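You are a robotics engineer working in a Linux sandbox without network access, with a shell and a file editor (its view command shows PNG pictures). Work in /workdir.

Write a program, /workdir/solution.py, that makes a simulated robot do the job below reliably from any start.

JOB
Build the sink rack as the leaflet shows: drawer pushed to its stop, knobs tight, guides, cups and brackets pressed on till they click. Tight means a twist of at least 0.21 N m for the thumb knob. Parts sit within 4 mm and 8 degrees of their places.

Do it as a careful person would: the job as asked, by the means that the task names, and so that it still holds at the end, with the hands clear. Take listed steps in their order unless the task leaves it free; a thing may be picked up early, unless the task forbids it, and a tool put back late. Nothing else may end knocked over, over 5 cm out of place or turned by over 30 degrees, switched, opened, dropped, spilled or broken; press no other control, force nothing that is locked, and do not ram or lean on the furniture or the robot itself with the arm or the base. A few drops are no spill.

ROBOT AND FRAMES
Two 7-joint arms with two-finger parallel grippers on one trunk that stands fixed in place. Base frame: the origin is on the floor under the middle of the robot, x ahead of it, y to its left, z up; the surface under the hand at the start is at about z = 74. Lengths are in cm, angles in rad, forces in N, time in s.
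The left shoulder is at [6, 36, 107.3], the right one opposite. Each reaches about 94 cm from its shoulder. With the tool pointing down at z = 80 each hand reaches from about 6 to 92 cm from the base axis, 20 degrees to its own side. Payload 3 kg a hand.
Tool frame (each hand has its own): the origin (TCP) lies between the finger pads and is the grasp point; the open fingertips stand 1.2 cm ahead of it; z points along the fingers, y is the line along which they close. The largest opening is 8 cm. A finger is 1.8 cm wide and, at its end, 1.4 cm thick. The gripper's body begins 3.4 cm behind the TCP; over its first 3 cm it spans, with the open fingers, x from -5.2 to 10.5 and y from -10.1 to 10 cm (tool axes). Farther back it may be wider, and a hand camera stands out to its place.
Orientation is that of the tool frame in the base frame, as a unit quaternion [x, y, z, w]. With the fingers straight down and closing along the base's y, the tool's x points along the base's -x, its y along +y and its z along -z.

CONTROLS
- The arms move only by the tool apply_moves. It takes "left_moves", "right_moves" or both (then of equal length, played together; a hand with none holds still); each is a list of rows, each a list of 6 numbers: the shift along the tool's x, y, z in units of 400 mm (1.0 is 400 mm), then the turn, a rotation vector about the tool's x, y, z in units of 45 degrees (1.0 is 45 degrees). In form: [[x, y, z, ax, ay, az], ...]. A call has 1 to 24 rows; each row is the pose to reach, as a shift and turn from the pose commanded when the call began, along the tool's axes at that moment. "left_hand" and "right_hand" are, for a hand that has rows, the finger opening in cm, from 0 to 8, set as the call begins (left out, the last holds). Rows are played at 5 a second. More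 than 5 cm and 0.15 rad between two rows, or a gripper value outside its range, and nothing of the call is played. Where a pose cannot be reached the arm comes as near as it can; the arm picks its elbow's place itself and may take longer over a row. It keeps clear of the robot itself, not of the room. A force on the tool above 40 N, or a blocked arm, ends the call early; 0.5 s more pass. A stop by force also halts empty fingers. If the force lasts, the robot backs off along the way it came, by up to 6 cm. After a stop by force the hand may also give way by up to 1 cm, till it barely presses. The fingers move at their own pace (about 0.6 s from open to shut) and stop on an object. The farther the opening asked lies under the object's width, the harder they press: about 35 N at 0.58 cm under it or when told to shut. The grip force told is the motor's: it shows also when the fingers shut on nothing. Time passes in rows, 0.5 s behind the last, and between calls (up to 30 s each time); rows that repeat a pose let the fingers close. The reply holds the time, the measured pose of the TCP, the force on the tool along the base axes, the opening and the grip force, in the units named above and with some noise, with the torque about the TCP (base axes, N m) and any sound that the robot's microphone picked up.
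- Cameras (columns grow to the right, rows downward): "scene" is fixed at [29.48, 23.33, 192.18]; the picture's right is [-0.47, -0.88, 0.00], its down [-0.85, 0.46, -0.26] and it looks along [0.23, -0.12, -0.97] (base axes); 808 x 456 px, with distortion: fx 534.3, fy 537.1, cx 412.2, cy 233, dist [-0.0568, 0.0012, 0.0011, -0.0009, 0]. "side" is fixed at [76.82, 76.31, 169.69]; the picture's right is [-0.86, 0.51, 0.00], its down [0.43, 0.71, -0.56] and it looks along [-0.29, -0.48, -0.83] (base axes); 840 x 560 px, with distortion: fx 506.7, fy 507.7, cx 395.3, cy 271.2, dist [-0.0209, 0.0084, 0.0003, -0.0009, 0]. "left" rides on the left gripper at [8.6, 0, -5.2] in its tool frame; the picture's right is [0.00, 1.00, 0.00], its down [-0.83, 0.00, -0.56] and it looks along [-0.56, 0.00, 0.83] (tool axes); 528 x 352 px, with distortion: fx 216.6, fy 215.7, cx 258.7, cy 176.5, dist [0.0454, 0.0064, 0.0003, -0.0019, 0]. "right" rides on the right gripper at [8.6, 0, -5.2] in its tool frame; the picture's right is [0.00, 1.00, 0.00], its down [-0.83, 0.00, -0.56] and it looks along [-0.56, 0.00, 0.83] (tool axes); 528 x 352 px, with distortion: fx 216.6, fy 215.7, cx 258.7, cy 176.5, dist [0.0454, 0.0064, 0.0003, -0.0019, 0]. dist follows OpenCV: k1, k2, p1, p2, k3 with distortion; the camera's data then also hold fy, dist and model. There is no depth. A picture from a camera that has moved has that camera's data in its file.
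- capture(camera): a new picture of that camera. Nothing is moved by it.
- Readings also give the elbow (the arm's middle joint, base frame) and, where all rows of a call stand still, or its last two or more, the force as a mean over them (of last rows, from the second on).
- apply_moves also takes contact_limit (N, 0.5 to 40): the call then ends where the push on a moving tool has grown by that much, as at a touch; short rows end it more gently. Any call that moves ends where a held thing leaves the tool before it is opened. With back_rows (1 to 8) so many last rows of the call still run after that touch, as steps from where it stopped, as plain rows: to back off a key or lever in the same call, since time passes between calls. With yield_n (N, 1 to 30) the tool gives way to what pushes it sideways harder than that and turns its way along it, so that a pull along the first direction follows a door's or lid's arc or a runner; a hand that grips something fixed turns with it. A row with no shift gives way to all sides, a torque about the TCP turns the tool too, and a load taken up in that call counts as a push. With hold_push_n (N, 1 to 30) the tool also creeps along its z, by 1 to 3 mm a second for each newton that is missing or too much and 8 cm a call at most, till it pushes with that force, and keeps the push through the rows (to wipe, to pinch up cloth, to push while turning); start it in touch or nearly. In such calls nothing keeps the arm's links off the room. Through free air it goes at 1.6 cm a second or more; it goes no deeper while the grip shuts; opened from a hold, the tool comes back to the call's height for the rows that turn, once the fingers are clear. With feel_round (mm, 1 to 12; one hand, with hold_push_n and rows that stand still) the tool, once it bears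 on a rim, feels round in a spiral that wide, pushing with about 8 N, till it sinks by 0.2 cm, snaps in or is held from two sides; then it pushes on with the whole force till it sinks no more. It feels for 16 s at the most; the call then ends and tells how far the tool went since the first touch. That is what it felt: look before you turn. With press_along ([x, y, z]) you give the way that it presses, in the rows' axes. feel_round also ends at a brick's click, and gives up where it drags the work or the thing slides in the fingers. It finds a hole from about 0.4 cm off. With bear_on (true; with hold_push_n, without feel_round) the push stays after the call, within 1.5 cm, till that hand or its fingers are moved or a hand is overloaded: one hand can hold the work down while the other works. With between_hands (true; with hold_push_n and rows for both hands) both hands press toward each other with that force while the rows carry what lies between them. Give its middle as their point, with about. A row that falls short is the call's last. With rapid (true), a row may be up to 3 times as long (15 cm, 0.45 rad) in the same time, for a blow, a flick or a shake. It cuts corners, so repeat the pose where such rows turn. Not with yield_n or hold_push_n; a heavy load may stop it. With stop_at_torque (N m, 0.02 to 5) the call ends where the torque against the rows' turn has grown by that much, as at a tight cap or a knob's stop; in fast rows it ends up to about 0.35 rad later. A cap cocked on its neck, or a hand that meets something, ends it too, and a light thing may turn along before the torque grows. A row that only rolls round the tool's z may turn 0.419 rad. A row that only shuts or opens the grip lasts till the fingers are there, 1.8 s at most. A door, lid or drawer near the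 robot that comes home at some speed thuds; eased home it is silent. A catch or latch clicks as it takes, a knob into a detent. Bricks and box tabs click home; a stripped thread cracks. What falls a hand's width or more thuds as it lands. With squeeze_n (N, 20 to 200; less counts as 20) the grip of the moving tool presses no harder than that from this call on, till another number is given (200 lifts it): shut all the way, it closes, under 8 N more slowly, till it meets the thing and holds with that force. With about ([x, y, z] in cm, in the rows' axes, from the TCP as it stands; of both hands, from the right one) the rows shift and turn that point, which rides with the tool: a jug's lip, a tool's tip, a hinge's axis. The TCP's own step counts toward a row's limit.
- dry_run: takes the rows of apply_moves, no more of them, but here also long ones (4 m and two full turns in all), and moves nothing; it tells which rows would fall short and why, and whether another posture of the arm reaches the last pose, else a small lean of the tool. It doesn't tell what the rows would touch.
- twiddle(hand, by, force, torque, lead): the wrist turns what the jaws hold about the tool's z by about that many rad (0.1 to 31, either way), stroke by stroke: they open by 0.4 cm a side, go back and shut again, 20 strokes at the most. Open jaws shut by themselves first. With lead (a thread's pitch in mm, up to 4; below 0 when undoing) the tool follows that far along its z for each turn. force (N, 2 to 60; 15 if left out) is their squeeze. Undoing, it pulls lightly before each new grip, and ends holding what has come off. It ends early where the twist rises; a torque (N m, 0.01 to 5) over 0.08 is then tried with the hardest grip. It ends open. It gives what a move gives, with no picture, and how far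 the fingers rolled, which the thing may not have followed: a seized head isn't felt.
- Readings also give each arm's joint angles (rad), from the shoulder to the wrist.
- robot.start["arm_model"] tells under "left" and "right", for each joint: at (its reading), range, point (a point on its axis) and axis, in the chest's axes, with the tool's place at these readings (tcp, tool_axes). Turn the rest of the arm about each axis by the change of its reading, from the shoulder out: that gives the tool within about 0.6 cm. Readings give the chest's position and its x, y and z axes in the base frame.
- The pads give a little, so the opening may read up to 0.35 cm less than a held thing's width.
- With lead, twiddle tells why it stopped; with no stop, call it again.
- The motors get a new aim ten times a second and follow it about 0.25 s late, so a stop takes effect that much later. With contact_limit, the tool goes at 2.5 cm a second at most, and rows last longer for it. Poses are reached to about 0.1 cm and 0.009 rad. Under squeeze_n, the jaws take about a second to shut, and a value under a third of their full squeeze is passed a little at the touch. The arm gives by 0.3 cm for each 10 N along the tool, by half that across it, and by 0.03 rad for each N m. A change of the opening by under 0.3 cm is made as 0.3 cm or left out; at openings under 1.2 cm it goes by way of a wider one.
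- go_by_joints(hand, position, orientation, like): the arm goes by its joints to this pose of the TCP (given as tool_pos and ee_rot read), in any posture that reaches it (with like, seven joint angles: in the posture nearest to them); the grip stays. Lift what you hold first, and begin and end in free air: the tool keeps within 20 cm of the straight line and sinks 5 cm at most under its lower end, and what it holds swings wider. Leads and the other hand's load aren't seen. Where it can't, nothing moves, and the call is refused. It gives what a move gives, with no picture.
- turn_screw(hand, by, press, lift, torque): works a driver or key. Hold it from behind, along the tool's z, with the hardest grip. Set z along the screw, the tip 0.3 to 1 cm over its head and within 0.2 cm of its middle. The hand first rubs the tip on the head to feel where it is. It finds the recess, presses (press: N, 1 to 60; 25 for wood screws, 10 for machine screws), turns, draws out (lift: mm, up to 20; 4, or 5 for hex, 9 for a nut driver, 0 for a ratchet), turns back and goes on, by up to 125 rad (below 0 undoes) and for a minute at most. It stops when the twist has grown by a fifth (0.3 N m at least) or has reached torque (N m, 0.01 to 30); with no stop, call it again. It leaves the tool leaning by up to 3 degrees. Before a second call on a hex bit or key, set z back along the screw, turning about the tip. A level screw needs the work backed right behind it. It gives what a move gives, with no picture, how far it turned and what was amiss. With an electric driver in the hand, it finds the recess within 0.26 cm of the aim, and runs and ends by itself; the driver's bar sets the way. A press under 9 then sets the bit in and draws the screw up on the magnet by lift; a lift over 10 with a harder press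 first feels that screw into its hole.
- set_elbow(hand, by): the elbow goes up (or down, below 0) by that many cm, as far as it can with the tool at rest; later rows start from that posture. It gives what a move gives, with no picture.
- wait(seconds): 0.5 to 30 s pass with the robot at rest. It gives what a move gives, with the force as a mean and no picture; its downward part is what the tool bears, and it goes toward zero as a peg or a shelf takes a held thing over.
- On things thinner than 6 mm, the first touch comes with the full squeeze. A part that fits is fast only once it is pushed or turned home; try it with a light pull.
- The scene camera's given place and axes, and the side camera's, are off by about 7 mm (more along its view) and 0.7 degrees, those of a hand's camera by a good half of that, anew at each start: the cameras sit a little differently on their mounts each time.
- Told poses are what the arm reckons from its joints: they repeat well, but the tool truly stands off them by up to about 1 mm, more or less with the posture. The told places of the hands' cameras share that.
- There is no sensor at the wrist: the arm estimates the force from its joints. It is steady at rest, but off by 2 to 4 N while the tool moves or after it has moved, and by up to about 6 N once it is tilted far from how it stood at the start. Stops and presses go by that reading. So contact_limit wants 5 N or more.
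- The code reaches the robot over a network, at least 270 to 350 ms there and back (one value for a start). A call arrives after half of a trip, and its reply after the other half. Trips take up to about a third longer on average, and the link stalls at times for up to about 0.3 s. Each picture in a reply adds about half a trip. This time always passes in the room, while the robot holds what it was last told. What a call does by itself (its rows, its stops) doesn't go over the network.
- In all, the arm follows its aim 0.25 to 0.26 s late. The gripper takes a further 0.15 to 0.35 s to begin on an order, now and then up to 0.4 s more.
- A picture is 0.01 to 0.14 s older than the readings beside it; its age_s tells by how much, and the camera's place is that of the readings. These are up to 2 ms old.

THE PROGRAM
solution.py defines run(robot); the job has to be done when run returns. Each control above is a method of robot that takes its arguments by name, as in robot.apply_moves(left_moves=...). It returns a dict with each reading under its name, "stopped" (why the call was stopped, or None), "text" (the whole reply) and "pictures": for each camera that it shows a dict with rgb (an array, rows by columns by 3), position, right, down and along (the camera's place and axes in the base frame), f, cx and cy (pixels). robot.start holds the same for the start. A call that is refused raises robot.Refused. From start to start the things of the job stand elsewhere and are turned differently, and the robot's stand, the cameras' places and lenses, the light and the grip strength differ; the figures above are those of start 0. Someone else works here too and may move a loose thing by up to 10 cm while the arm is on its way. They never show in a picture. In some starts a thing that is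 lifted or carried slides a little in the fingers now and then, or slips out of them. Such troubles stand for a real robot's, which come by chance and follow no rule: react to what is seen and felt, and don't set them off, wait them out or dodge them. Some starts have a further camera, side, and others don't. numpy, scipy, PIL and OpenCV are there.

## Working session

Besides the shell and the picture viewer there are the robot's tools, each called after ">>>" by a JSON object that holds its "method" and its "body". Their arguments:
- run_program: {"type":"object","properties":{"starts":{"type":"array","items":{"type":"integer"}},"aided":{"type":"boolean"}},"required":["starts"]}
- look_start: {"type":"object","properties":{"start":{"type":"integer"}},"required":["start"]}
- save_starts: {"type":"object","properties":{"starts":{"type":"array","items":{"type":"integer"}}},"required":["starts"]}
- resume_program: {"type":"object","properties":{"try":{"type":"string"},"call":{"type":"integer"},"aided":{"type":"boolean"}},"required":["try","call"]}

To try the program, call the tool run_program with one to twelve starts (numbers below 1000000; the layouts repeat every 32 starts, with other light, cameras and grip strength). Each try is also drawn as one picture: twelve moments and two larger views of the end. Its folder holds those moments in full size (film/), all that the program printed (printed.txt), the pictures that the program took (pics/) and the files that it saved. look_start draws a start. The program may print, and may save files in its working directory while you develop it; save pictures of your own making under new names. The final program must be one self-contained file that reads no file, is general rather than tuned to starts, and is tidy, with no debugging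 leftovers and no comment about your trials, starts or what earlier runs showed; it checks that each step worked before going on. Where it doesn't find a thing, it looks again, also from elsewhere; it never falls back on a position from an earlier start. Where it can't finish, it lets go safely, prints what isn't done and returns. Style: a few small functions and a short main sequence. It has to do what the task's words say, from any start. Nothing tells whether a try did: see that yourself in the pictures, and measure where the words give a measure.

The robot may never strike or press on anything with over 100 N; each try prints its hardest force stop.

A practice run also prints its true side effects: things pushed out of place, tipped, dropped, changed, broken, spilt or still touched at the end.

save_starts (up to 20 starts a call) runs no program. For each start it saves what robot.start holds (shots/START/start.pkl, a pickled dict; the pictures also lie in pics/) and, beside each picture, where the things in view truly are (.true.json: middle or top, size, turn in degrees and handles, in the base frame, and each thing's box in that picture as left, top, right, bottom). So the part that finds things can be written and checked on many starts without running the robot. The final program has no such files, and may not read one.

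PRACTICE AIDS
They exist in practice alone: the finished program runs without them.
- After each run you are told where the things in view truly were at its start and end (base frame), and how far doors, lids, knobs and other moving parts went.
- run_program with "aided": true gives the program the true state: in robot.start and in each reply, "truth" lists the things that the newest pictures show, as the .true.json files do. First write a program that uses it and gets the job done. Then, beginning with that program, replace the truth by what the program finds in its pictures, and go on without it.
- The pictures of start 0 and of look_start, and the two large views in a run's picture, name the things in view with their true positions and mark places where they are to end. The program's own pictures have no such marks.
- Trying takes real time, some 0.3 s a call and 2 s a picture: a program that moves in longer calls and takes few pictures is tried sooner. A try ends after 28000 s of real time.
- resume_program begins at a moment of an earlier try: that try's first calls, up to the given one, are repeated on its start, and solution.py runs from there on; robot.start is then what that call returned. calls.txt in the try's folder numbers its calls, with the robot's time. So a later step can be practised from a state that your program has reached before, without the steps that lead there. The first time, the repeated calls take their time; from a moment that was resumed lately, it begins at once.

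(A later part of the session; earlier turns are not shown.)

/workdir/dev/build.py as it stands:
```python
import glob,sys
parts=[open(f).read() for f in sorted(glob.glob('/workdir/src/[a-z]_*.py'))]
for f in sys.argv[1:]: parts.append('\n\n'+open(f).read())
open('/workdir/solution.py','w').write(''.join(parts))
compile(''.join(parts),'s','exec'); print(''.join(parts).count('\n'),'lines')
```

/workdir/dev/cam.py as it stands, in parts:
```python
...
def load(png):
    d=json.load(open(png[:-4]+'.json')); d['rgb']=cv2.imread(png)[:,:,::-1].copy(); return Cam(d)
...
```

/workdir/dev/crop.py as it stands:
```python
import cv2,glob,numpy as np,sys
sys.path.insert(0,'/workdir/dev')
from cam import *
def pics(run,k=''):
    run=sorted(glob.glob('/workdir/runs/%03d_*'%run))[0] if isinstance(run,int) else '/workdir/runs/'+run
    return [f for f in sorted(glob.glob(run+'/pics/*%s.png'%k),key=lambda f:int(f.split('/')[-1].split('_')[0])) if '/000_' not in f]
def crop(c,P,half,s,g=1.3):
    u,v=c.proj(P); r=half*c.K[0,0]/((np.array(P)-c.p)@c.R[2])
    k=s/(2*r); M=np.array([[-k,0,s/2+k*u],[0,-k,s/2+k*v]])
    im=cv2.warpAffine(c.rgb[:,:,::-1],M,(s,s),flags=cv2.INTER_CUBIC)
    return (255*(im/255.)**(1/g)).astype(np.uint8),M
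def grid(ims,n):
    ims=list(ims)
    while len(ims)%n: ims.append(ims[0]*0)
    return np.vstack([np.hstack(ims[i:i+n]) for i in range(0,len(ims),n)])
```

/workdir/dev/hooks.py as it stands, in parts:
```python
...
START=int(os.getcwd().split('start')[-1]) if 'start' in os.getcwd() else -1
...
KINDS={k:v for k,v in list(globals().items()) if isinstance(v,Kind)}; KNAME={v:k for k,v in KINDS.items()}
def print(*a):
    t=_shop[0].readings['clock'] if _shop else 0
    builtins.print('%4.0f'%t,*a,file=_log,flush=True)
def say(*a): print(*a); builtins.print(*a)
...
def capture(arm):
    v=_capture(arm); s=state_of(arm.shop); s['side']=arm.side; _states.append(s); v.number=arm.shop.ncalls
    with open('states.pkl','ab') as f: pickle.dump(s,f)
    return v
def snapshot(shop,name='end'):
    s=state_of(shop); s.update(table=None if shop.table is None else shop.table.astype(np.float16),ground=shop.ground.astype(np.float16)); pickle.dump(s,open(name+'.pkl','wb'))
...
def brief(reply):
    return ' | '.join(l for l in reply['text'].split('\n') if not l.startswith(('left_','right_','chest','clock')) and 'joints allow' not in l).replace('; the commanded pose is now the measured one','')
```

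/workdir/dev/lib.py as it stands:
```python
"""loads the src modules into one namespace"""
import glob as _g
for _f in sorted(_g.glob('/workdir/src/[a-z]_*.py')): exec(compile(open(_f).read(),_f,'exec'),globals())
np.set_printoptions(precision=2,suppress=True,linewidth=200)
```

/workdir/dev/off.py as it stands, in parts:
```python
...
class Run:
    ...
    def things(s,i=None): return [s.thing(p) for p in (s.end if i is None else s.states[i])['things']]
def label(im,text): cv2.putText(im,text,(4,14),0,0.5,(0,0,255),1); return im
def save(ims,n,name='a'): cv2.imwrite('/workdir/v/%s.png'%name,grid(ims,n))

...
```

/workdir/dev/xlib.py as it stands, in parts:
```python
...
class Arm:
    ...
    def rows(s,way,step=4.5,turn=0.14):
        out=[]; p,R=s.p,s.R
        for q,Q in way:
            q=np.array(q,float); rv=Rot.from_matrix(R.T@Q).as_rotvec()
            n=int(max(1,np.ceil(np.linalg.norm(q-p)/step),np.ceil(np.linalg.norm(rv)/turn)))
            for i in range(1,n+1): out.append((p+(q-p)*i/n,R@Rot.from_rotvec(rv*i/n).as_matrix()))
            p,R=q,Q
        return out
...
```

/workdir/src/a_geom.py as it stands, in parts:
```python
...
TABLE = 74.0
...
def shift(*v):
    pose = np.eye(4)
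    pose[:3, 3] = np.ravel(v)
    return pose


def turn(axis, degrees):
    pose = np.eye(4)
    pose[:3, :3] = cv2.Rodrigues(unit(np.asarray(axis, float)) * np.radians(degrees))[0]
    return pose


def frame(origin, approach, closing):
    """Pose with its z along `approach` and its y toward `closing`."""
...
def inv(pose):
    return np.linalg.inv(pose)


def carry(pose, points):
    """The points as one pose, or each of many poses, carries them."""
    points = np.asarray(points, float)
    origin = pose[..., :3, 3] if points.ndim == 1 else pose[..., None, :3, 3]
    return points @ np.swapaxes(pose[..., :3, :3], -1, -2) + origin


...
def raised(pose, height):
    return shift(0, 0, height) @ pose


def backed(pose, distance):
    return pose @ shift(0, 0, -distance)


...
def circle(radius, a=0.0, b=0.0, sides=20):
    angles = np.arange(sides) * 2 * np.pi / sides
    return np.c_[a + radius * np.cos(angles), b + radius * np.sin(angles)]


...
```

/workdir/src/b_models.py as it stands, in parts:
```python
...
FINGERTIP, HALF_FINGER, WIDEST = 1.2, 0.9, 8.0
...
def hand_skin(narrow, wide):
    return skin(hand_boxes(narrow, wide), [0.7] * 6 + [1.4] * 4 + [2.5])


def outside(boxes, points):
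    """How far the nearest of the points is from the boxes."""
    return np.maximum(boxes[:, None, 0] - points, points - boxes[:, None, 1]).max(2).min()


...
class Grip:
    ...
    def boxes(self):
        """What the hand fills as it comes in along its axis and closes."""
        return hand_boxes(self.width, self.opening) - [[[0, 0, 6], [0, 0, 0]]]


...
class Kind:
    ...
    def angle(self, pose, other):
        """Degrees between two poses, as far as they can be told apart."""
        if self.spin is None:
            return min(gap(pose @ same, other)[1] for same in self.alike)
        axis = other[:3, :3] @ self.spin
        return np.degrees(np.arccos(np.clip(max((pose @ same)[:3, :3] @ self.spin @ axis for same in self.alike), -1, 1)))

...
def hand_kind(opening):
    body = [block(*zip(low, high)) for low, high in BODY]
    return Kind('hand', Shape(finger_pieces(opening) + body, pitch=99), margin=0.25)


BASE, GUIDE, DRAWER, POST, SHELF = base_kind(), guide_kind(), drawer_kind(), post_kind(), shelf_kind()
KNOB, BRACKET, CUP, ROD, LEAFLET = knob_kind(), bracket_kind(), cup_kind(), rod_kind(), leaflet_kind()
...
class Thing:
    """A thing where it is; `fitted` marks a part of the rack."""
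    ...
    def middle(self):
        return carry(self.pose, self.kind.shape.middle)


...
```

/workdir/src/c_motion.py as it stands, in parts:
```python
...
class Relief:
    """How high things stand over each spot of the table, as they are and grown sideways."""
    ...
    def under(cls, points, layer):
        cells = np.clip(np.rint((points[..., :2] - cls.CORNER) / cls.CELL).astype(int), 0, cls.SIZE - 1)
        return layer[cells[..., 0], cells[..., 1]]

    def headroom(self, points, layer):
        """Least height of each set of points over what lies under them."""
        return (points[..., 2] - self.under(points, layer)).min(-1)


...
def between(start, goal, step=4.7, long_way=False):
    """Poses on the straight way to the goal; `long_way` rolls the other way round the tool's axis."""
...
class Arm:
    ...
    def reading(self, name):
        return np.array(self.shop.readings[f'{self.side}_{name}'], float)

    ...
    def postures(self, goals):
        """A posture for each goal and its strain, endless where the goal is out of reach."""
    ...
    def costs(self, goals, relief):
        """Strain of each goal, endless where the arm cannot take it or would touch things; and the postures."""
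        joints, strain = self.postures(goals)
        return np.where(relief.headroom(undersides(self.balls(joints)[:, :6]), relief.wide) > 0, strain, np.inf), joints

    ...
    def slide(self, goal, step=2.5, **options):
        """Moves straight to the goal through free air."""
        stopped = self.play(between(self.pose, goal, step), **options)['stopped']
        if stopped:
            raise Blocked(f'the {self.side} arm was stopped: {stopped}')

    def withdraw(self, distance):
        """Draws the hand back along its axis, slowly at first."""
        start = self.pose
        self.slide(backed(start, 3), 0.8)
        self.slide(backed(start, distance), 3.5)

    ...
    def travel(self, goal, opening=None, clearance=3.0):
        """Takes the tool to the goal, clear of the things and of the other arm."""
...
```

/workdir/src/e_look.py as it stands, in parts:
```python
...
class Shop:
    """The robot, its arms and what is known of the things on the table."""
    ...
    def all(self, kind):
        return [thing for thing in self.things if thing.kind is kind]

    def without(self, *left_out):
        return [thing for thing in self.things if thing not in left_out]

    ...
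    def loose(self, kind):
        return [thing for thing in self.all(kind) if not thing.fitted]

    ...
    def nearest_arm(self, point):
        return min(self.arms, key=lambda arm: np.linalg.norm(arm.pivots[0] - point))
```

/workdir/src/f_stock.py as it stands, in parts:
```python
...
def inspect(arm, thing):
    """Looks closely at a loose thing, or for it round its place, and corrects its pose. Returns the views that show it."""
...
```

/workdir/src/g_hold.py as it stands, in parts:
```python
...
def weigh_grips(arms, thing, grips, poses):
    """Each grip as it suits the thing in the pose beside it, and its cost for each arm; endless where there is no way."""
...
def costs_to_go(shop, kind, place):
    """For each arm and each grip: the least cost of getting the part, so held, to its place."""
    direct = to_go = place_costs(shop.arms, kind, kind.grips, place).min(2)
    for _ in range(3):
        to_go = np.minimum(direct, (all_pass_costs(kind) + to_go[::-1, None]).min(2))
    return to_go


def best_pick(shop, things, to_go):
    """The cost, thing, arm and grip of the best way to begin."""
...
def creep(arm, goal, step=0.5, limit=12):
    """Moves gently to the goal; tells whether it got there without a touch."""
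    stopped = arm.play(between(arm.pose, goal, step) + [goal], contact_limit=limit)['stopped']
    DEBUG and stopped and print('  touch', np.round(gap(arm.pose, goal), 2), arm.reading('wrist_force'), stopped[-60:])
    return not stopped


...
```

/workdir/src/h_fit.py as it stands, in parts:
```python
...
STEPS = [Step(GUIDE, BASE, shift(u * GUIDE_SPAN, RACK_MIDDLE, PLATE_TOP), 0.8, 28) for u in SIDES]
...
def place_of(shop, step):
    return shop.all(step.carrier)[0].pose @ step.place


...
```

```bash
cd /workdir/dev; cat > plan.py <<'EOF'
"""offline planner statistics from cp_0 maps"""
from off import *
import sys,lib
def shop_of(f):
    d=pickle.load(open(f,'rb'))
    class R: start=d['start']
    shop=Shop(R); shop.things=[Thing(globals()[p[0]],p[1].copy(),p[2]) for p in d['things']]; shop.known=True
    shop.table=d['table'] if d['table'].dtype!=np.uint8 else d['table']*20.-10; shop.ground=d['ground'].astype(np.float32)
    return shop
def maps():
    m={}
    for f in sorted(glob.glob('/workdir/runs/*/cp_0.pkl')): m[int(f.split('start')[1].split('/')[0])%32]=f
    return dict(sorted(m.items()))
def play(s,f):
    shop=shop_of(f); out=[]; first=shop_of(f)
    for k,step in enumerate(STEPS):
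        place=place_of(shop,step); tg=costs_to_go(shop,step.kind,place)
        if not shop.loose(step.kind): out.append('%d %s MISSING'%(k,step.kind.name)); shop.things.append(Thing(step.kind,place,True)); continue
        c,thing,arm,grip=best_pick(shop,shop.loose(step.kind),tg)
        if not np.isfinite(tg).any(): out.append('%d %s NOPLACE'%(k,step.kind.name))
        elif c>14:
            t0=min(first.all(step.kind),key=lambda t:np.linalg.norm(t.middle-thing.middle)); c0=best_pick(first,[t0],tg)[0]
            out.append('%d %s %s %.0f (at start %.0f)'%(k,step.kind.name,thing.middle.round(1),c,c0))
        thing.pose=place; thing.fitted=True
    print(s,shop.all(BASE)[0].middle[:2].round(),'; '.join(out),flush=True)
if __name__=='__main__':
    M=maps()
    for s in ([int(a) for a in sys.argv[1:]] or M): play(s,M[s])
EOF
(time python plan.py 1 3 4 5 6 7 8 9 11) > /tmp/p1.txt 2>&1 & (python plan.py 12 14 15 17 18 19 20 22 23) > /tmp/p2.txt 2>&1; wait; cat /tmp/p1.txt /tmp/p2.txt
```

```text
1 [55.  3.] 0 guide [ 71.  -23.1  74.3] inf (at start inf); 1 guide [ 70.  -32.7  74.3] inf (at start inf); 9 knob MISSING; 10 knob MISSING; 11 knob MISSING; 13 bracket [ 51.6 -43.5  74.7] inf (at start inf); 16 rod [ 44.5 -36.   75.2] inf (at start inf)
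3 [59.  8.] 11 knob [44.9  8.9 75.2] inf (at start 8); 13 bracket [ 51.3 -12.6  75.2] inf (at start 16); 15 cup [42.7 -3.9 76.5] inf (at start 5); 16 rod [ 37.4 -20.2  74.7] inf (at start inf)
4 [61. 12.] 1 guide MISSING; 10 knob [36.3 47.3 75.4] inf (at start inf); 11 knob [45.  16.4 75.4] inf (at start 5); 13 bracket [ 74.5 -13.3  74.8] 18 (at start inf); 16 rod [ 40.2 -23.3  75.1] inf (at start inf)
5 [71. -4.] 9 knob [59.8 41.5 75.2] inf (at start inf); 10 knob [52.9 28.5 75.7] inf (at start inf); 11 knob [53.7 -2.7 75.3] inf (at start 5); 13 bracket [ 89.6 -29.   74.8] 16 (at start inf)
6 [56.  8.] 11 knob [32.  39.2 75.4] inf (at start inf); 13 bracket [ 48.3 -33.7  75.2] inf (at start inf)
7 [64.  9.] 0 guide [ 69.3 -10.3  75.7] inf (at start inf); 1 guide MISSING; 10 knob [44.7 50.  75.7] inf (at start inf); 11 knob [47.9  3.8 75.4] inf (at start 5)
8 [70. 12.] 10 knob [54.3  9.8 75.3] inf (at start 7); 15 cup [55.7 -0.2 76.4] inf (at start 4)
9 [69.  8.] 1 guide MISSING; 14 cup [85.1 -8.9 76.5] inf (at start inf); 15 cup [56.6 -4.6 76.4] inf (at start 4); 16 rod MISSING
11 [66.  5.] 10 knob [42.  50.5 75.3] inf (at start inf); 11 knob [54.3  3.7 75.3] inf (at start 6); 13 bracket [51.5 -3.8 74.7] inf (at start 10); 15 cup [ 56.2 -12.5  77. ] inf (at start 8)

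real	1m6.075s
user	1m4.869s
sys	0m0.565s
12 [55. -3.] 1 guide MISSING; 11 knob [36.6 21.8 75.8] inf (at start inf); 13 bracket [68.7 -6.9 74.8] inf (at start 10); 15 cup [ 41.  -14.6  76.4] inf (at start 12)
14 [61. 12.] 
15 [65. 10.] 1 guide MISSING; 15 cup [49.1 -1.8 76.5] inf (at start 5)
17 [68. 19.] 1 guide [ 83.5 -23.   74.5] inf (at start inf); 10 knob [60.6 65.7 75.3] inf (at start inf); 11 knob [54.1 24.9 75.3] inf (at start 5)
18 [54.  1.] 0 guide [68.9 -6.8 74. ] 15 (at start 15); 1 guide MISSING; 6 post [120.7 -12.3  76.6] inf (at start inf); 10 knob [40.9 13.9 75.4] inf (at start 5); 11 knob MISSING; 13 bracket MISSING; 14 cup MISSING; 15 cup MISSING; 16 rod [ 32.8 -30.7  75.1] inf (at start inf)
19 [68. 11.] 0 guide MISSING; 1 guide MISSING; 11 knob [56.3 29.3 75.8] inf (at start inf); 13 bracket [52.6 -5.  75.6] 17 (at start 17); 15 cup [53.2  0.6 76.5] inf (at start 10)
20 [70. 13.] 1 guide MISSING; 12 bracket [54.4  0.7 74.8] 21 (at start 10); 13 bracket [ 50.4 -33.8  74.8] inf (at start inf)
22 [63. 14.] 0 guide [76.5  4.7 74.5] inf (at start inf); 1 guide MISSING; 11 knob [59.1 59.2 75.4] inf (at start inf); 13 bracket [ 57.2 -28.7  75.2] 20 (at start inf)
23 [68.  1.] 1 guide [ 82.9 -40.2  74.5] 14 (at start 14); 11 knob [60.7 16.6 75.4] inf (at start inf); 13 bracket [83.4 -4.4 74.8] inf (at start 16); 15 cup [ 58.2 -19.4  76.8] inf (at start 4)
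```

```bash
cd /workdir/dev; cat > top.py <<'EOF'
from plan import *
COL={'white':(235,235,235),'dark':(60,60,60),'grey':(200,170,160),'beige':(130,180,210),'wood':(70,130,180),'brass':(40,190,220),'orange':(40,110,240),'green':(130,190,130),None:(150,150,150)}
def topview(shop,centre,half,size=320,extra=(),hands=()):
    s=size/2/half; im=np.full((size,size,3),255,np.uint8)
    px=lambda P:np.c_[size/2-(P[:,1]-centre[1])*s,size/2-(P[:,0]-centre[0])*s]
    g=np.mgrid[:size,:size]; P=np.stack([centre[0]-(g[0]-size/2)/s,centre[1]-(g[1]-size/2)/s],-1)
    im[Relief.under(P,shop.table)<0]=(90,110,130); im[Relief.under(P,shop.ground)>TABLE+.1]=(230,160,90)
    pcs=[(carry(t.pose,p.corners),p.tint) for t in list(shop.things)+list(extra) for p in t.kind.shape.pieces]
    for C,tint in sorted(pcs,key=lambda c:c[0][:,2].max()):
        h=cv2.convexHull((px(C)*16).astype(np.int32)); cv2.fillConvexPoly(im,h,COL[tint],cv2.LINE_AA,4); cv2.polylines(im,[h],True,(0,0,0),1,cv2.LINE_AA,4)
    for pose,w in hands:
        for p in hand_kind(w).shape.pieces:
            h=cv2.convexHull((px(carry(pose,p.corners))*16).astype(np.int32)); cv2.polylines(im,[h],True,(0,0,255),1,cv2.LINE_AA,4)
    return im
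if __name__=='__main__':
    M=maps(); ims=[]
    for a in sys.argv[2:]:
        s,x,y=a.split(':'); shop=shop_of(M[int(s)]); t=min(shop.things,key=lambda t:np.linalg.norm(t.middle[:2]-(float(x),float(y))))
        ims.append(label(topview(shop,t.middle,float(sys.argv[1]),280),'%s %s %s'%(s,t.kind.name,t.middle.round(1))))
    save(ims,5)
EOF
python top.py 10 1:71:-23.1 1:70:-32.7 1:51.6:-43.5 1:44.5:-36 3:37.4:-20.2 4:36.3:47.3 4:40.2:-23.3 5:59.8:41.5 5:52.9:28.5 6:32:39.2 6:48.3:-33.7 7:69.3:-10.3 7:44.7:50 9:85.1:-8.9 11:42:50.5 12:36.6:21.8 17:83.5:-23 17:60.6:65.7 18:32.8:-30.7 19:56.3:29.3 20:50.4:-33.8 22:76.5:4.7 22:59.1:59.2 23:60.7:16.6 22:57.2:-28.7
```

```text
(no output)
```

View /workdir/v/a.png

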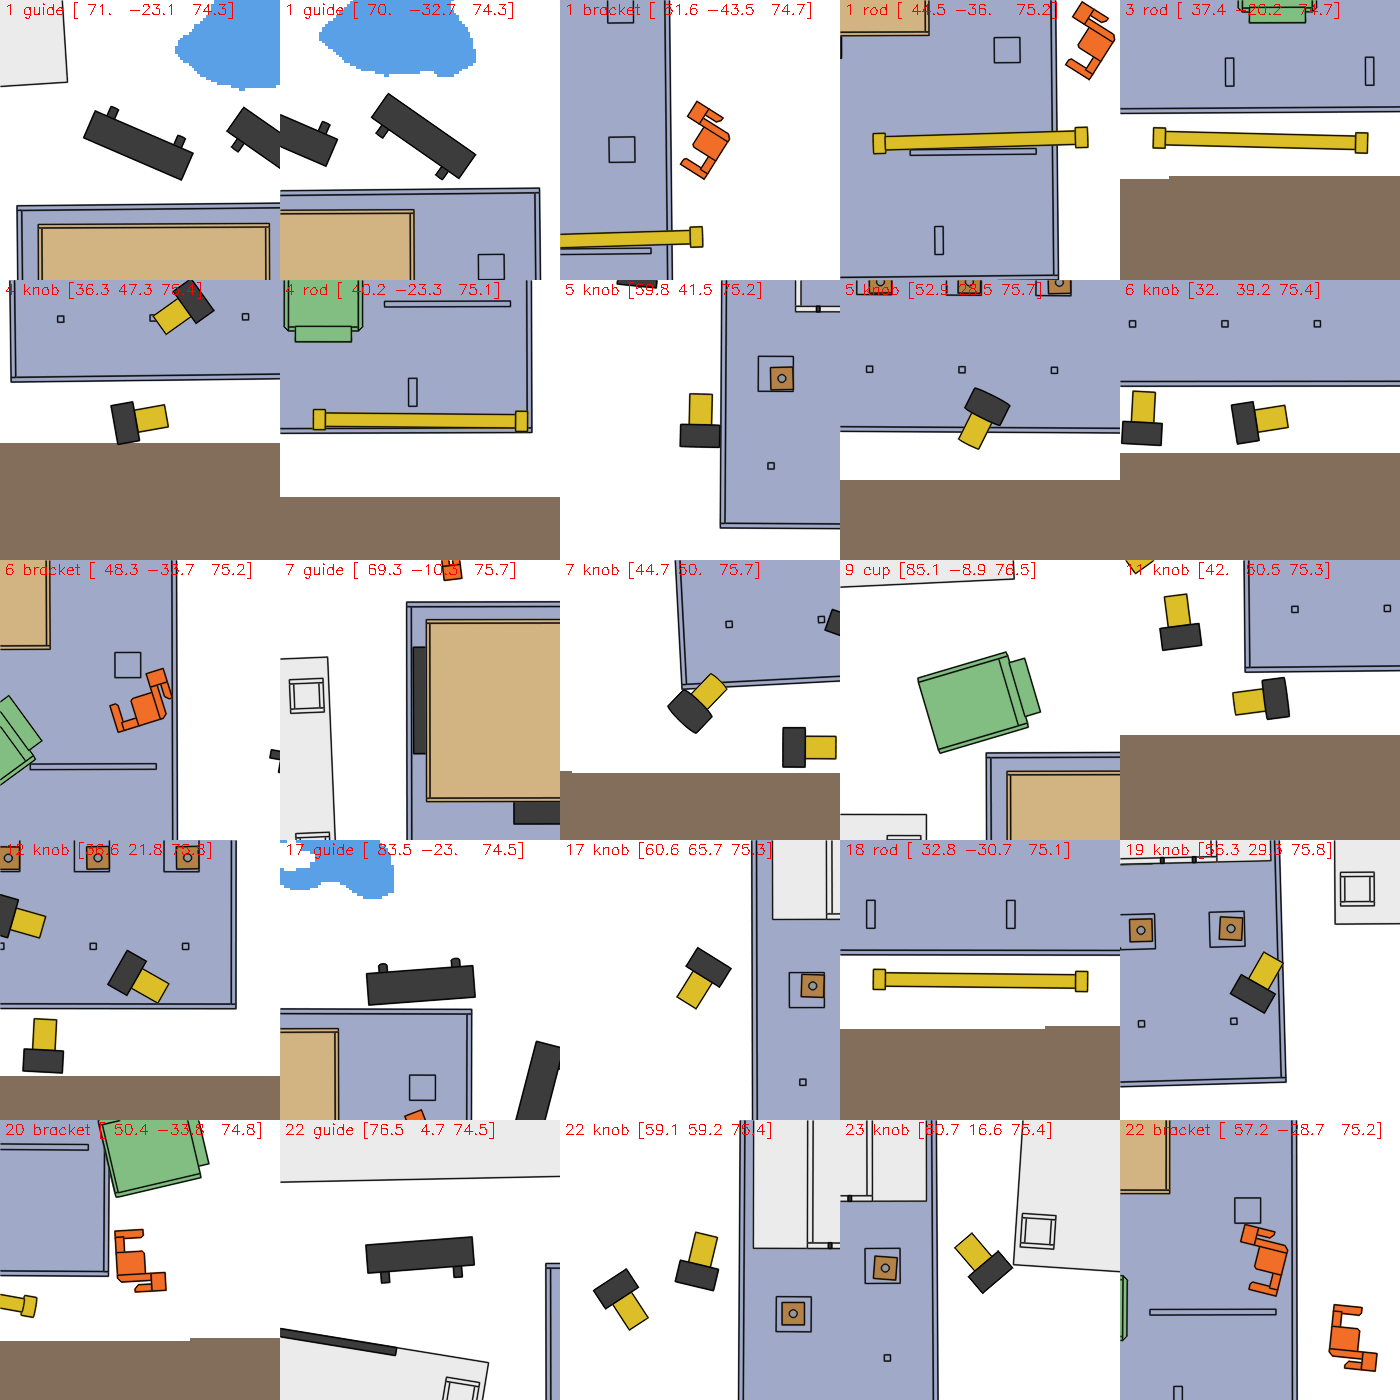

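```bash
cd /workdir/dev; cat > why.py <<'EOF'
from plan import *
def why(shop,thing,tg,lim=-1):
    relief=shop.relief(thing); grips=thing.kind.grips
    pts=[(o,carry(o.pose,o.kind.shape.points)) for o in shop.without(thing)]; rows=[]
    G,C=weigh_grips(shop.arms,thing,grips,[thing.pose]*len(grips))
    for k,g in enumerate(grips):
        tool=thing.pose@g.pose
        if tool[2,2]>-0.6: continue
        g=replace(g,play=0.4)
        over=relief.headroom(carry(tool,hand_skin(g.width,g.opening)),relief.top)
        back=max(0,0.1-over)/-tool[2,2]
        room,o=min(((outside(g.boxes(),carry(inv(backed(tool,back)),p)),o.kind.name) for o,p in pts))
        rows.append((back-g.give,'%d %s %s w %.1f back %.2f/%.2f room %.2f %s arm %s togo %s C %s'%(k,g.pose[:3,3].round(1),tool[:3,2],g.width,back,g.give,room,o,[a.costs(np.array([tool,backed(tool,6)]),relief)[0].max().round(1).item() for a in shop.arms],tg[:,k].round(1),C[:,k].round(1))))
    for _,r in sorted(rows)[:lim]: print('  ',r)
def upto(s,n):
    shop=shop_of(maps()[s])
    for k,step in enumerate(STEPS):
        place=place_of(shop,step); tg=costs_to_go(shop,step.kind,place)
        if k==n: return shop,tg
        if not shop.loose(step.kind): shop.things.append(Thing(step.kind,place,True)); continue
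        c,thing,arm,grip=best_pick(shop,shop.loose(step.kind),tg); thing.pose=place; thing.fitted=True
if __name__=='__main__':
    for a in sys.argv[2:]:
        s,n=map(int,a.split(':')); shop,tg=upto(s,n)
        for t in shop.loose(STEPS[n].kind): print(s,t.kind.name,t.middle,t.pose[:3,2]); why(shop,t,tg,int(sys.argv[1]))
EOF
python why.py 6 17:10 22:11 11:10 3:16 4:10 23:11 22:0
```

```text
17 knob [60.6  65.65 75.33] [ 0.85 -0.53  0.  ]
   96 [0.5 0.  3.1] [ 0.42 -0.26 -0.87] w 2.8 back 0.20/0.70 room 0.07 tray arm [0.2, inf] togo [inf 4.9] C [inf inf]
   80 [0.5 0.  3.1] [ 0.42 -0.26 -0.87] w 2.8 back 0.20/0.70 room 0.07 tray arm [0.3, inf] togo [inf inf] C [inf inf]
   176 [0.2 0.  1. ] [ 0.  0. -1.] w 1.6 back 0.00/0.45 room 1.03 tray arm [1.1, inf] togo [inf inf] C [1.3 inf]
   192 [0.2 0.  1. ] [ 0.  0. -1.] w 1.6 back 0.00/0.45 room 1.03 tray arm [0.0, inf] togo [inf  5.] C [0.2 inf]
   208 [0.4 0.  1. ] [ 0.22 -0.14 -0.97] w 1.6 back 0.00/0.45 room 0.99 tray arm [0.1, inf] togo [inf inf] C [0.7 inf]
   224 [0.4 0.  1. ] [ 0.22 -0.14 -0.97] w 1.6 back 0.00/0.45 room 0.99 tray arm [0.1, inf] togo [inf 4.2] C [0.7 inf]
17 knob [54.09 24.88 75.27] [-0.05 -1.   -0.01]
   34 [0.2 0.2 3.1] [ 0.71 -0.03 -0.71] w 2.8 back 5.57/0.70 room 4.02 shelf arm [4.0, 0.2] togo [inf inf] C [inf inf]
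   18 [0.2 0.2 3.1] [ 0.71 -0.03 -0.71] w 2.8 back 5.57/0.70 room 4.02 shelf arm [inf, 0.3] togo [7.2 inf] C [inf inf]
   194 [0.2 0.2 1. ] [ 0.71 -0.03 -0.71] w 1.6 back 5.55/0.45 room 3.99 shelf arm [inf, 0.2] togo [inf  5.] C [inf inf]
   178 [0.2 0.2 1. ] [ 0.71 -0.03 -0.71] w 1.6 back 5.55/0.45 room 3.99 shelf arm [inf, 0.3] togo [inf inf] C [inf inf]
   50 [0.3 0.3 3.1] [ 0.67 -0.29 -0.68] w 2.8 back 6.30/0.70 room 3.66 shelf arm [inf, 0.2] togo [inf inf] C [inf inf]
   66 [0.3 0.3 3.1] [ 0.67 -0.29 -0.68] w 2.8 back 6.30/0.70 room 3.52 tray arm [inf, 0.2] togo [inf inf] C [inf inf]
22 knob [59.12 59.22 75.39] [-0.97  0.23  0.  ]
   128 [0.4 0.  3.1] [ 0.25 -0.06 -0.97] w 2.8 back 0.57/0.70 room 0.07 tray arm [1.0, inf] togo [7.7 7.7] C [inf inf]
   112 [0.4 0.  3.1] [ 0.25 -0.06 -0.97] w 2.8 back 0.57/0.70 room 0.07 tray arm [0.6, inf] togo [7. 7.] C [inf inf]
   16 [0.2 0.  3.1] [-0. -0. -1.] w 2.8 back 0.71/0.70 room 0.10 tray arm [0.0, inf] togo [7.2 7.2] C [inf inf]
   32 [0.2 0.  3.1] [-0. -0. -1.] w 2.8 back 0.71/0.70 room 0.10 tray arm [inf, inf] togo [inf inf] C [inf inf]
   48 [0.4 0.  3.1] [-0.25  0.06 -0.97] w 2.8 back 0.73/0.70 room 0.18 tray arm [0.0, inf] togo [inf inf] C [inf inf]
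   64 [0.4 0.  3.1] [-0.25  0.06 -0.97] w 2.8 back 0.73/0.70 room 0.18 tray arm [inf, inf] togo [inf inf] C [inf inf]
11 knob [41.97 50.53 75.27] [ 0.13 -0.99 -0.03]
   48 [0.4 0.  3.1] [ 0.04 -0.23 -0.97] w 2.8 back 0.86/0.70 room 0.15 tray arm [0.4, inf] togo [inf inf] C [inf inf]
   64 [0.4 0.  3.1] [ 0.04 -0.23 -0.97] w 2.8 back 0.86/0.70 room 0.15 tray arm [0.4, inf] togo [inf inf] C [inf inf]
   32 [0.2 0.  3.1] [ 0.    0.03 -1.  ] w 2.8 back 0.88/0.70 room 0.11 tray arm [1.3, inf] togo [inf inf] C [inf inf]
   16 [0.2 0.  3.1] [ 0.    0.03 -1.  ] w 2.8 back 0.88/0.70 room 0.11 tray arm [1.3, inf] togo [7.2 7.2] C [inf inf]
   208 [0.4 0.  1. ] [ 0.04 -0.23 -0.97] w 1.6 back 0.65/0.45 room 0.14 tray arm [0.3, inf] togo [inf inf] C [inf inf]
   224 [0.4 0.  1. ] [ 0.04 -0.23 -0.97] w 1.6 back 0.65/0.45 room 0.14 tray arm [0.3, inf] togo [4.2 4.2] C [inf inf]
11 knob [54.29  3.74 75.29] [0.18 0.98 0.03]
   238 [ 0.3 -0.3  1. ] [ 0.73  0.15 -0.67] w 1.6 back 9.21/0.45 room 3.90 rod arm [inf, 1.3] togo [4.2 4.2] C [inf inf]
   222 [ 0.3 -0.3  1. ] [ 0.73  0.15 -0.67] w 1.6 back 9.21/0.45 room 4.58 bracket arm [0.8, inf] togo [inf inf] C [inf inf]
   190 [ 0.2 -0.2  1. ] [ 0.71 -0.11 -0.7 ] w 1.6 back 9.31/0.45 room 4.06 shelf arm [1.4, inf] togo [inf inf] C [inf inf]
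   206 [ 0.2 -0.2  1. ] [ 0.71 -0.11 -0.7 ] w 1.6 back 9.31/0.45 room 4.06 shelf arm [inf, 0.7] togo [5. 5.] C [inf inf]
   78 [ 0.3 -0.3  3.1] [ 0.73  0.15 -0.67] w 2.8 back 9.67/0.70 room 4.02 rod arm [inf, 1.2] togo [inf inf] C [inf inf]
   62 [ 0.3 -0.3  3.1] [ 0.73  0.15 -0.67] w 2.8 back 9.67/0.70 room 4.66 shelf arm [0.9, inf] togo [inf inf] C [inf inf]
3 rod [ 37.42 -20.2   74.73] [-0. -0. -1.]
   132 [-2.8 -0.  -0.6] [ 0. -0. -1.] w 1.0 back 1.02/0.45 room 0.10 tray arm [1.3, inf] togo [2.8 2.5] C [inf inf]
   156 [-2.8 -0.  -0.6] [ 0. -0. -1.] w 1.0 back 1.02/0.45 room 0.10 tray arm [0.0, inf] togo [2.7 2.8] C [inf inf]
   12 [ 0.  -0.  -0.6] [ 0. -0. -1.] w 1.0 back 1.02/0.45 room 0.10 tray arm [1.4, 1.9] togo [2.1 1.9] C [inf inf]
   13 [ 0.  -0.  -0.6] [ 0. -0. -1.] w 1.0 back 1.02/0.45 room 0.10 tray arm [0.0, inf] togo [2.1 1.9] C [inf inf]
   133 [ 2.8  0.  -0.6] [ 0. -0. -1.] w 1.0 back 1.02/0.45 room 0.10 tray arm [0.0, inf] togo [2.9 2.5] C [inf inf]
   157 [ 2.8  0.  -0.6] [ 0. -0. -1.] w 1.0 back 1.02/0.45 room 0.10 tray arm [inf, 1.5] togo [2.7 2.8] C [inf inf]
4 knob [36.28 47.3  75.41] [-0.17  0.98  0.  ]
   224 [0.4 0.  1. ] [-0.05  0.25 -0.97] w 1.6 back 0.15/0.45 room 0.11 tray arm [inf, inf] togo [4.3 4.2] C [inf inf]
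   208 [0.4 0.  1. ] [-0.05  0.25 -0.97] w 1.6 back 0.15/0.45 room 0.11 tray arm [1.3, inf] togo [inf inf] C [inf inf]
   16 [0.2 0.  3.1] [-0.  0. -1.] w 2.8 back 0.69/0.70 room 0.10 tray arm [inf, inf] togo [7.2 7.4] C [inf inf]
   32 [0.2 0.  3.1] [-0.  0. -1.] w 2.8 back 0.69/0.70 room 0.10 tray arm [inf, inf] togo [inf inf] C [inf inf]
   112 [0.4 0.  3.1] [ 0.05 -0.25 -0.97] w 2.8 back 0.71/0.70 room 0.14 tray arm [0.9, inf] togo [7.  7.2] C [inf inf]
   64 [0.4 0.  3.1] [-0.05  0.25 -0.97] w 2.8 back 0.71/0.70 room 0.13 tray arm [inf, inf] togo [inf inf] C [inf inf]
4 knob [44.98 16.38 75.4 ] [0.31 0.95 0.  ]
   207 [ 0.2 -0.1  1. ] [ 0.36 -0.12 -0.92] w 1.6 back 0.62/0.45 room 1.73 shelf arm [inf, 0.1] togo [5.2 5. ] C [inf inf]
   191 [ 0.2 -0.1  1. ] [ 0.36 -0.12 -0.92] w 1.6 back 0.62/0.45 room 1.73 shelf arm [inf, 0.1] togo [inf inf] C [inf inf]
   223 [ 0.4 -0.2  1. ] [ 0.43  0.13 -0.89] w 1.6 back 0.64/0.45 room 2.04 shelf arm [0.9, 1.4] togo [inf inf] C [inf inf]
   239 [ 0.4 -0.2  1. ] [ 0.43  0.13 -0.89] w 1.6 back 0.64/0.45 room 2.04 shelf arm [inf, 0.7] togo [4.3 4.2] C [inf inf]
   63 [ 0.4 -0.2  3.1] [ 0.43  0.13 -0.89] w 2.8 back 0.90/0.70 room 1.73 shelf arm [1.0, 1.0] togo [inf inf] C [inf inf]
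   79 [ 0.4 -0.2  3.1] [ 0.43  0.13 -0.89] w 2.8 back 0.90/0.70 room 1.73 shelf arm [inf, 0.6] togo [inf inf] C [inf inf]
23 knob [60.74 16.59 75.41] [-0.76 -0.65  0.  ]
   226 [0.3 0.3 1. ] [ 0.25 -0.69 -0.68] w 1.6 back 10.54/0.45 room 2.36 tray arm [inf, inf] togo [4.2 4.2] C [inf inf]
   210 [0.3 0.3 1. ] [ 0.25 -0.69 -0.68] w 1.6 back 10.54/0.45 room 2.36 tray arm [0.7, inf] togo [inf inf] C [inf inf]
   209 [0.4 0.2 1. ] [ 0.04 -0.45 -0.89] w 1.6 back 12.11/0.45 room 2.40 knob arm [0.2, inf] togo [inf inf] C [inf inf]
   225 [0.4 0.2 1. ] [ 0.04 -0.45 -0.89] w 1.6 back 12.11/0.45 room 2.40 knob arm [0.2, inf] togo [4.2 4.2] C [inf inf]
   194 [0.2 0.2 1. ] [ 0.46 -0.54 -0.71] w 1.6 back 12.28/0.45 room 2.83 tray arm [inf, inf] togo [5. 5.] C [inf inf]
   178 [0.2 0.2 1. ] [ 0.46 -0.54 -0.71] w 1.6 back 12.28/0.45 room 2.83 tray arm [1.2, inf] togo [inf inf] C [inf inf]
22 guide [76.5   4.66 74.51] [1.   0.08 0.  ]
   107 [-1.  0.  1.] [ 0.26  0.02 -0.97] w 7.6 back 0.00/0.45 room -0.44 drawer arm [0.0, 0.0] togo [12.5  9. ] C [inf inf]
   117 [-1.  0.  1.] [-0.26 -0.02 -0.97] w 7.6 back 0.00/0.45 room 0.81 drawer arm [inf, inf] togo [12.5  9. ] C [inf inf]
   109 [-1.  0.  1.] [ 0.26  0.02 -0.97] w 7.6 back 0.75/0.45 room -0.39 drawer arm [0.0, 0.0] togo [12.5  9. ] C [inf inf]
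   121 [-1.1  0.   1. ] [-0.5  -0.04 -0.87] w 7.6 back 1.64/0.45 room -0.66 leaflet arm [inf, inf] togo [12.5  9. ] C [inf inf]
   105 [-0.8  0.   1. ] [ 0. -0. -1.] w 7.6 back 1.89/0.45 room 0.10 drawer arm [0.0, inf] togo [12.5  9. ] C [inf inf]
   113 [-1.1  0.   1. ] [ 0.5   0.04 -0.87] w 7.6 back 3.13/0.45 room -0.34 drawer arm [0.3, 0.1] togo [6.5 3. ] C [inf inf]
```

```bash
cd /workdir/dev; cat > top2.py <<'EOF'
from top import *
M=maps(); ims=[]
for s in map(int,sys.argv[1:]):
    shop=shop_of(M[s]); im=topview(shop,(65,8),70,560); k=4
    for y in (36,-36): cv2.circle(im,(int(280-(y-8)*k),int(280-(6-65)*k)),80*k,(0,0,255),1)
    ims.append(label(im[110:440].copy(),str(s)))
save(ims,3)
EOF
python top2.py 1 3 4 5 6 7 8 9 11 12 14 15 17 19 20
```

```text
(no output)
```

View /workdir/v/a.png

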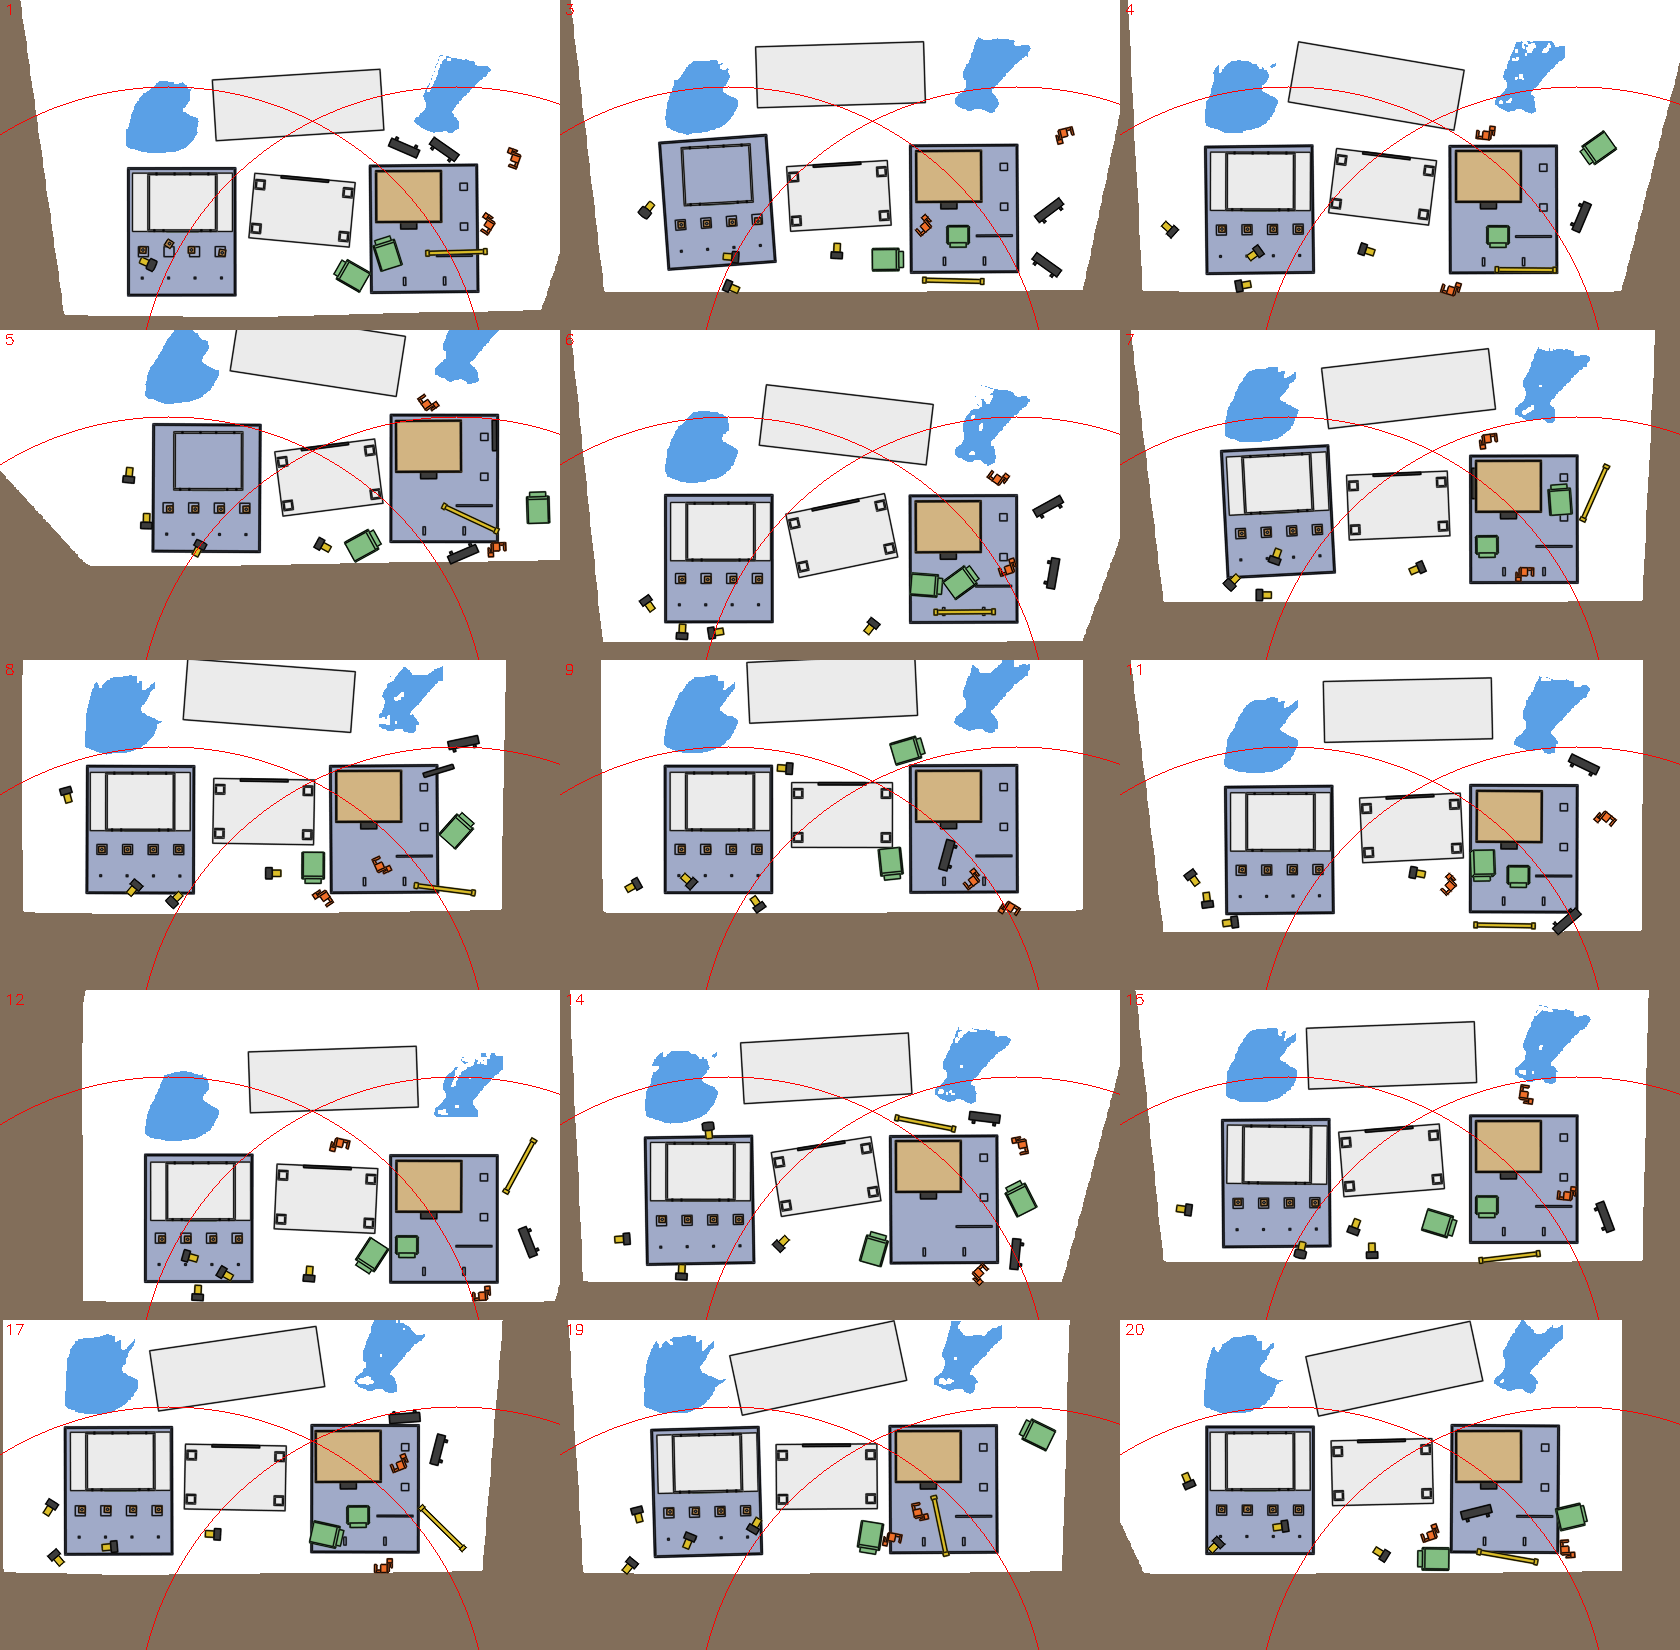

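```bash
cd /workdir; cat >> dev/hooks.py <<'EOF'

def borrow(robot):
    """the map of an earlier try of this start, to skip the stock taking"""
    import glob
    f=sorted(glob.glob('/workdir/runs/*_start%d/cp_0.pkl'%START))
    f=[x for x in f if os.path.dirname(x)!=os.getcwd()][-1]; d=pickle.load(open(f,'rb')); shop=Shop(robot); shop.first=robot.start
    shop.things=[Thing(KINDS[p[0]],p[1],p[2]) for p in d['things']]
    for a in shop.arms: a.camera_fix=d['arms'][a.side]['fix']
    shop.table,shop.ground,shop.known=d['table'] if d['table'].dtype!=np.uint8 else d['table']*20.-10,d['ground'].astype(np.float32),True
    return shop
EOF
cat > dev/m_drag.py <<'EOF'
def near(shop,x,y): return min(shop.things,key=lambda t:np.linalg.norm(t.middle[:2]-(x,y)))
def upright(arm,point,closing,tilt=0):
    tools=np.array([frame(point,-Z,s*np.array(closing,float)) for s in (1,-1)])
    return tools[arm.postures(tools)[1].argmin()]
def t_drag(shop,x,y,way,closing,force=7,at=None):
    thing=near(shop,x,y); arm=shop.nearest_arm(thing.middle); inspect(arm,thing); before=thing.pose.copy(); m0=thing.middle
    spot=thing.middle if at is None else carry(thing.pose,at)
    top=Relief([thing],shop.ground*0+TABLE); z=Relief.under(spot,top.near)
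    tool=upright(arm,np.r_[spot[:2],z+FINGERTIP],closing)
    arm.travel(backed(tool,4),0); arm.slide(backed(tool,1),0.8); creep(arm,backed(tool,-0.5),0.15,6); print('pin',(arm.pose-tool)[:3,3].round(2),arm.reading('wrist_force'))
    capture(arm); way=np.r_[way,0.]
    r=arm.play([arm.pose]*3+between(arm.pose,shift(way)@arm.pose,0.35),hold_push_n=force); print('drag',(arm.pose-tool)[:3,3].round(2),arm.reading('wrist_force'),brief(r)[:100])
    capture(arm); arm.withdraw(5); thing.pose=shift(way*(0.5 if thing.kind.spin is not None else 1))@thing.pose
    inspect(arm,thing); say('DRAG',thing.kind.name,way,'moved',(thing.middle-m0).round(2),round(thing.kind.angle(thing.pose,before),1))
def t_nip(shop,x,y,at,roll,way):
    thing=near(shop,x,y); arm=shop.nearest_arm(thing.middle); inspect(arm,thing); before=thing.pose.copy(); m0=thing.middle
    axis=thing.pose[:3,0]*np.sign(thing.pose[1,0]); spot=thing.middle+axis*at
    tool=shift(spot)@turn(axis,roll)@shift(-spot)@upright(arm,spot+Z*(FINGERTIP-0.2),np.cross(axis,Z))
    arm.travel(backed(tool,4),2.4); arm.slide(backed(tool,1.3),0.8); creep(arm,backed(tool,-0.2),0.1,6); print('down',(arm.pose-tool)[:3,3].round(2),arm.reading('wrist_force'))
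    arm.slide(raised(arm.pose,0.15)); capture(arm); r=arm.play([arm.pose]*6,0,squeeze_n=20); print('nip',arm.width,arm.reading('grasp_force'),arm.reading('wrist_force'),r['stopped']); capture(arm)
    arm.play(between(arm.pose,shift(way)@arm.pose,0.2)); print('moved',arm.width); capture(arm)
    if way[2]: arm.play(between(arm.pose,raised(arm.pose,-way[2]),0.2)); print('down',arm.width)
    arm.play([arm.pose]*3,2.4); arm.withdraw(5); inspect(arm,thing); say('NIP',thing.kind.name,way,'moved',(thing.middle-m0).round(2),round(thing.kind.angle(thing.pose,before),1))
JOBS={1:[(t_drag,70,-32.7,(0,-10),(0,1)),(t_drag,51.6,-43.5,(0,-4),(1,0))],
      3:[(t_drag,37.4,-20.2,(-1.6,0),(1,0))],
      4:[(t_nip,40.2,-23.3,2.5,10,np.array([0,0,3.]))],
      5:[(t_drag,59.8,41.5,(0,2.5),(0,1),7,(0,0,3.0)),(t_drag,53.7,-2.7,(0,4),(1,0),7,(0,0,3.0))],
      11:[(t_nip,40,-20,7.2,0,np.array([-1.,0,0]))],
      17:[(t_drag,83.5,-23,(3,-2),(0,1),12)],
      }
def run(robot):
    shop=borrow(robot)
    for f,*a in JOBS[START]:
        try: f(shop,*a)
        except Exception: say(traceback.format_exc()[-400:])
    snapshot(shop)
EOF
python dev/build.py dev/hooks.py dev/m_drag.py; cd dev; python -c "
from plan import *
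for s in (11,):
  shop=shop_of(maps()[s]); print([(t.kind.name,t.middle) for t in shop.all(ROD)])"
```

```text
1996 lines
[('rod', array([ 41.26, -18.02,  74.63]))]
```

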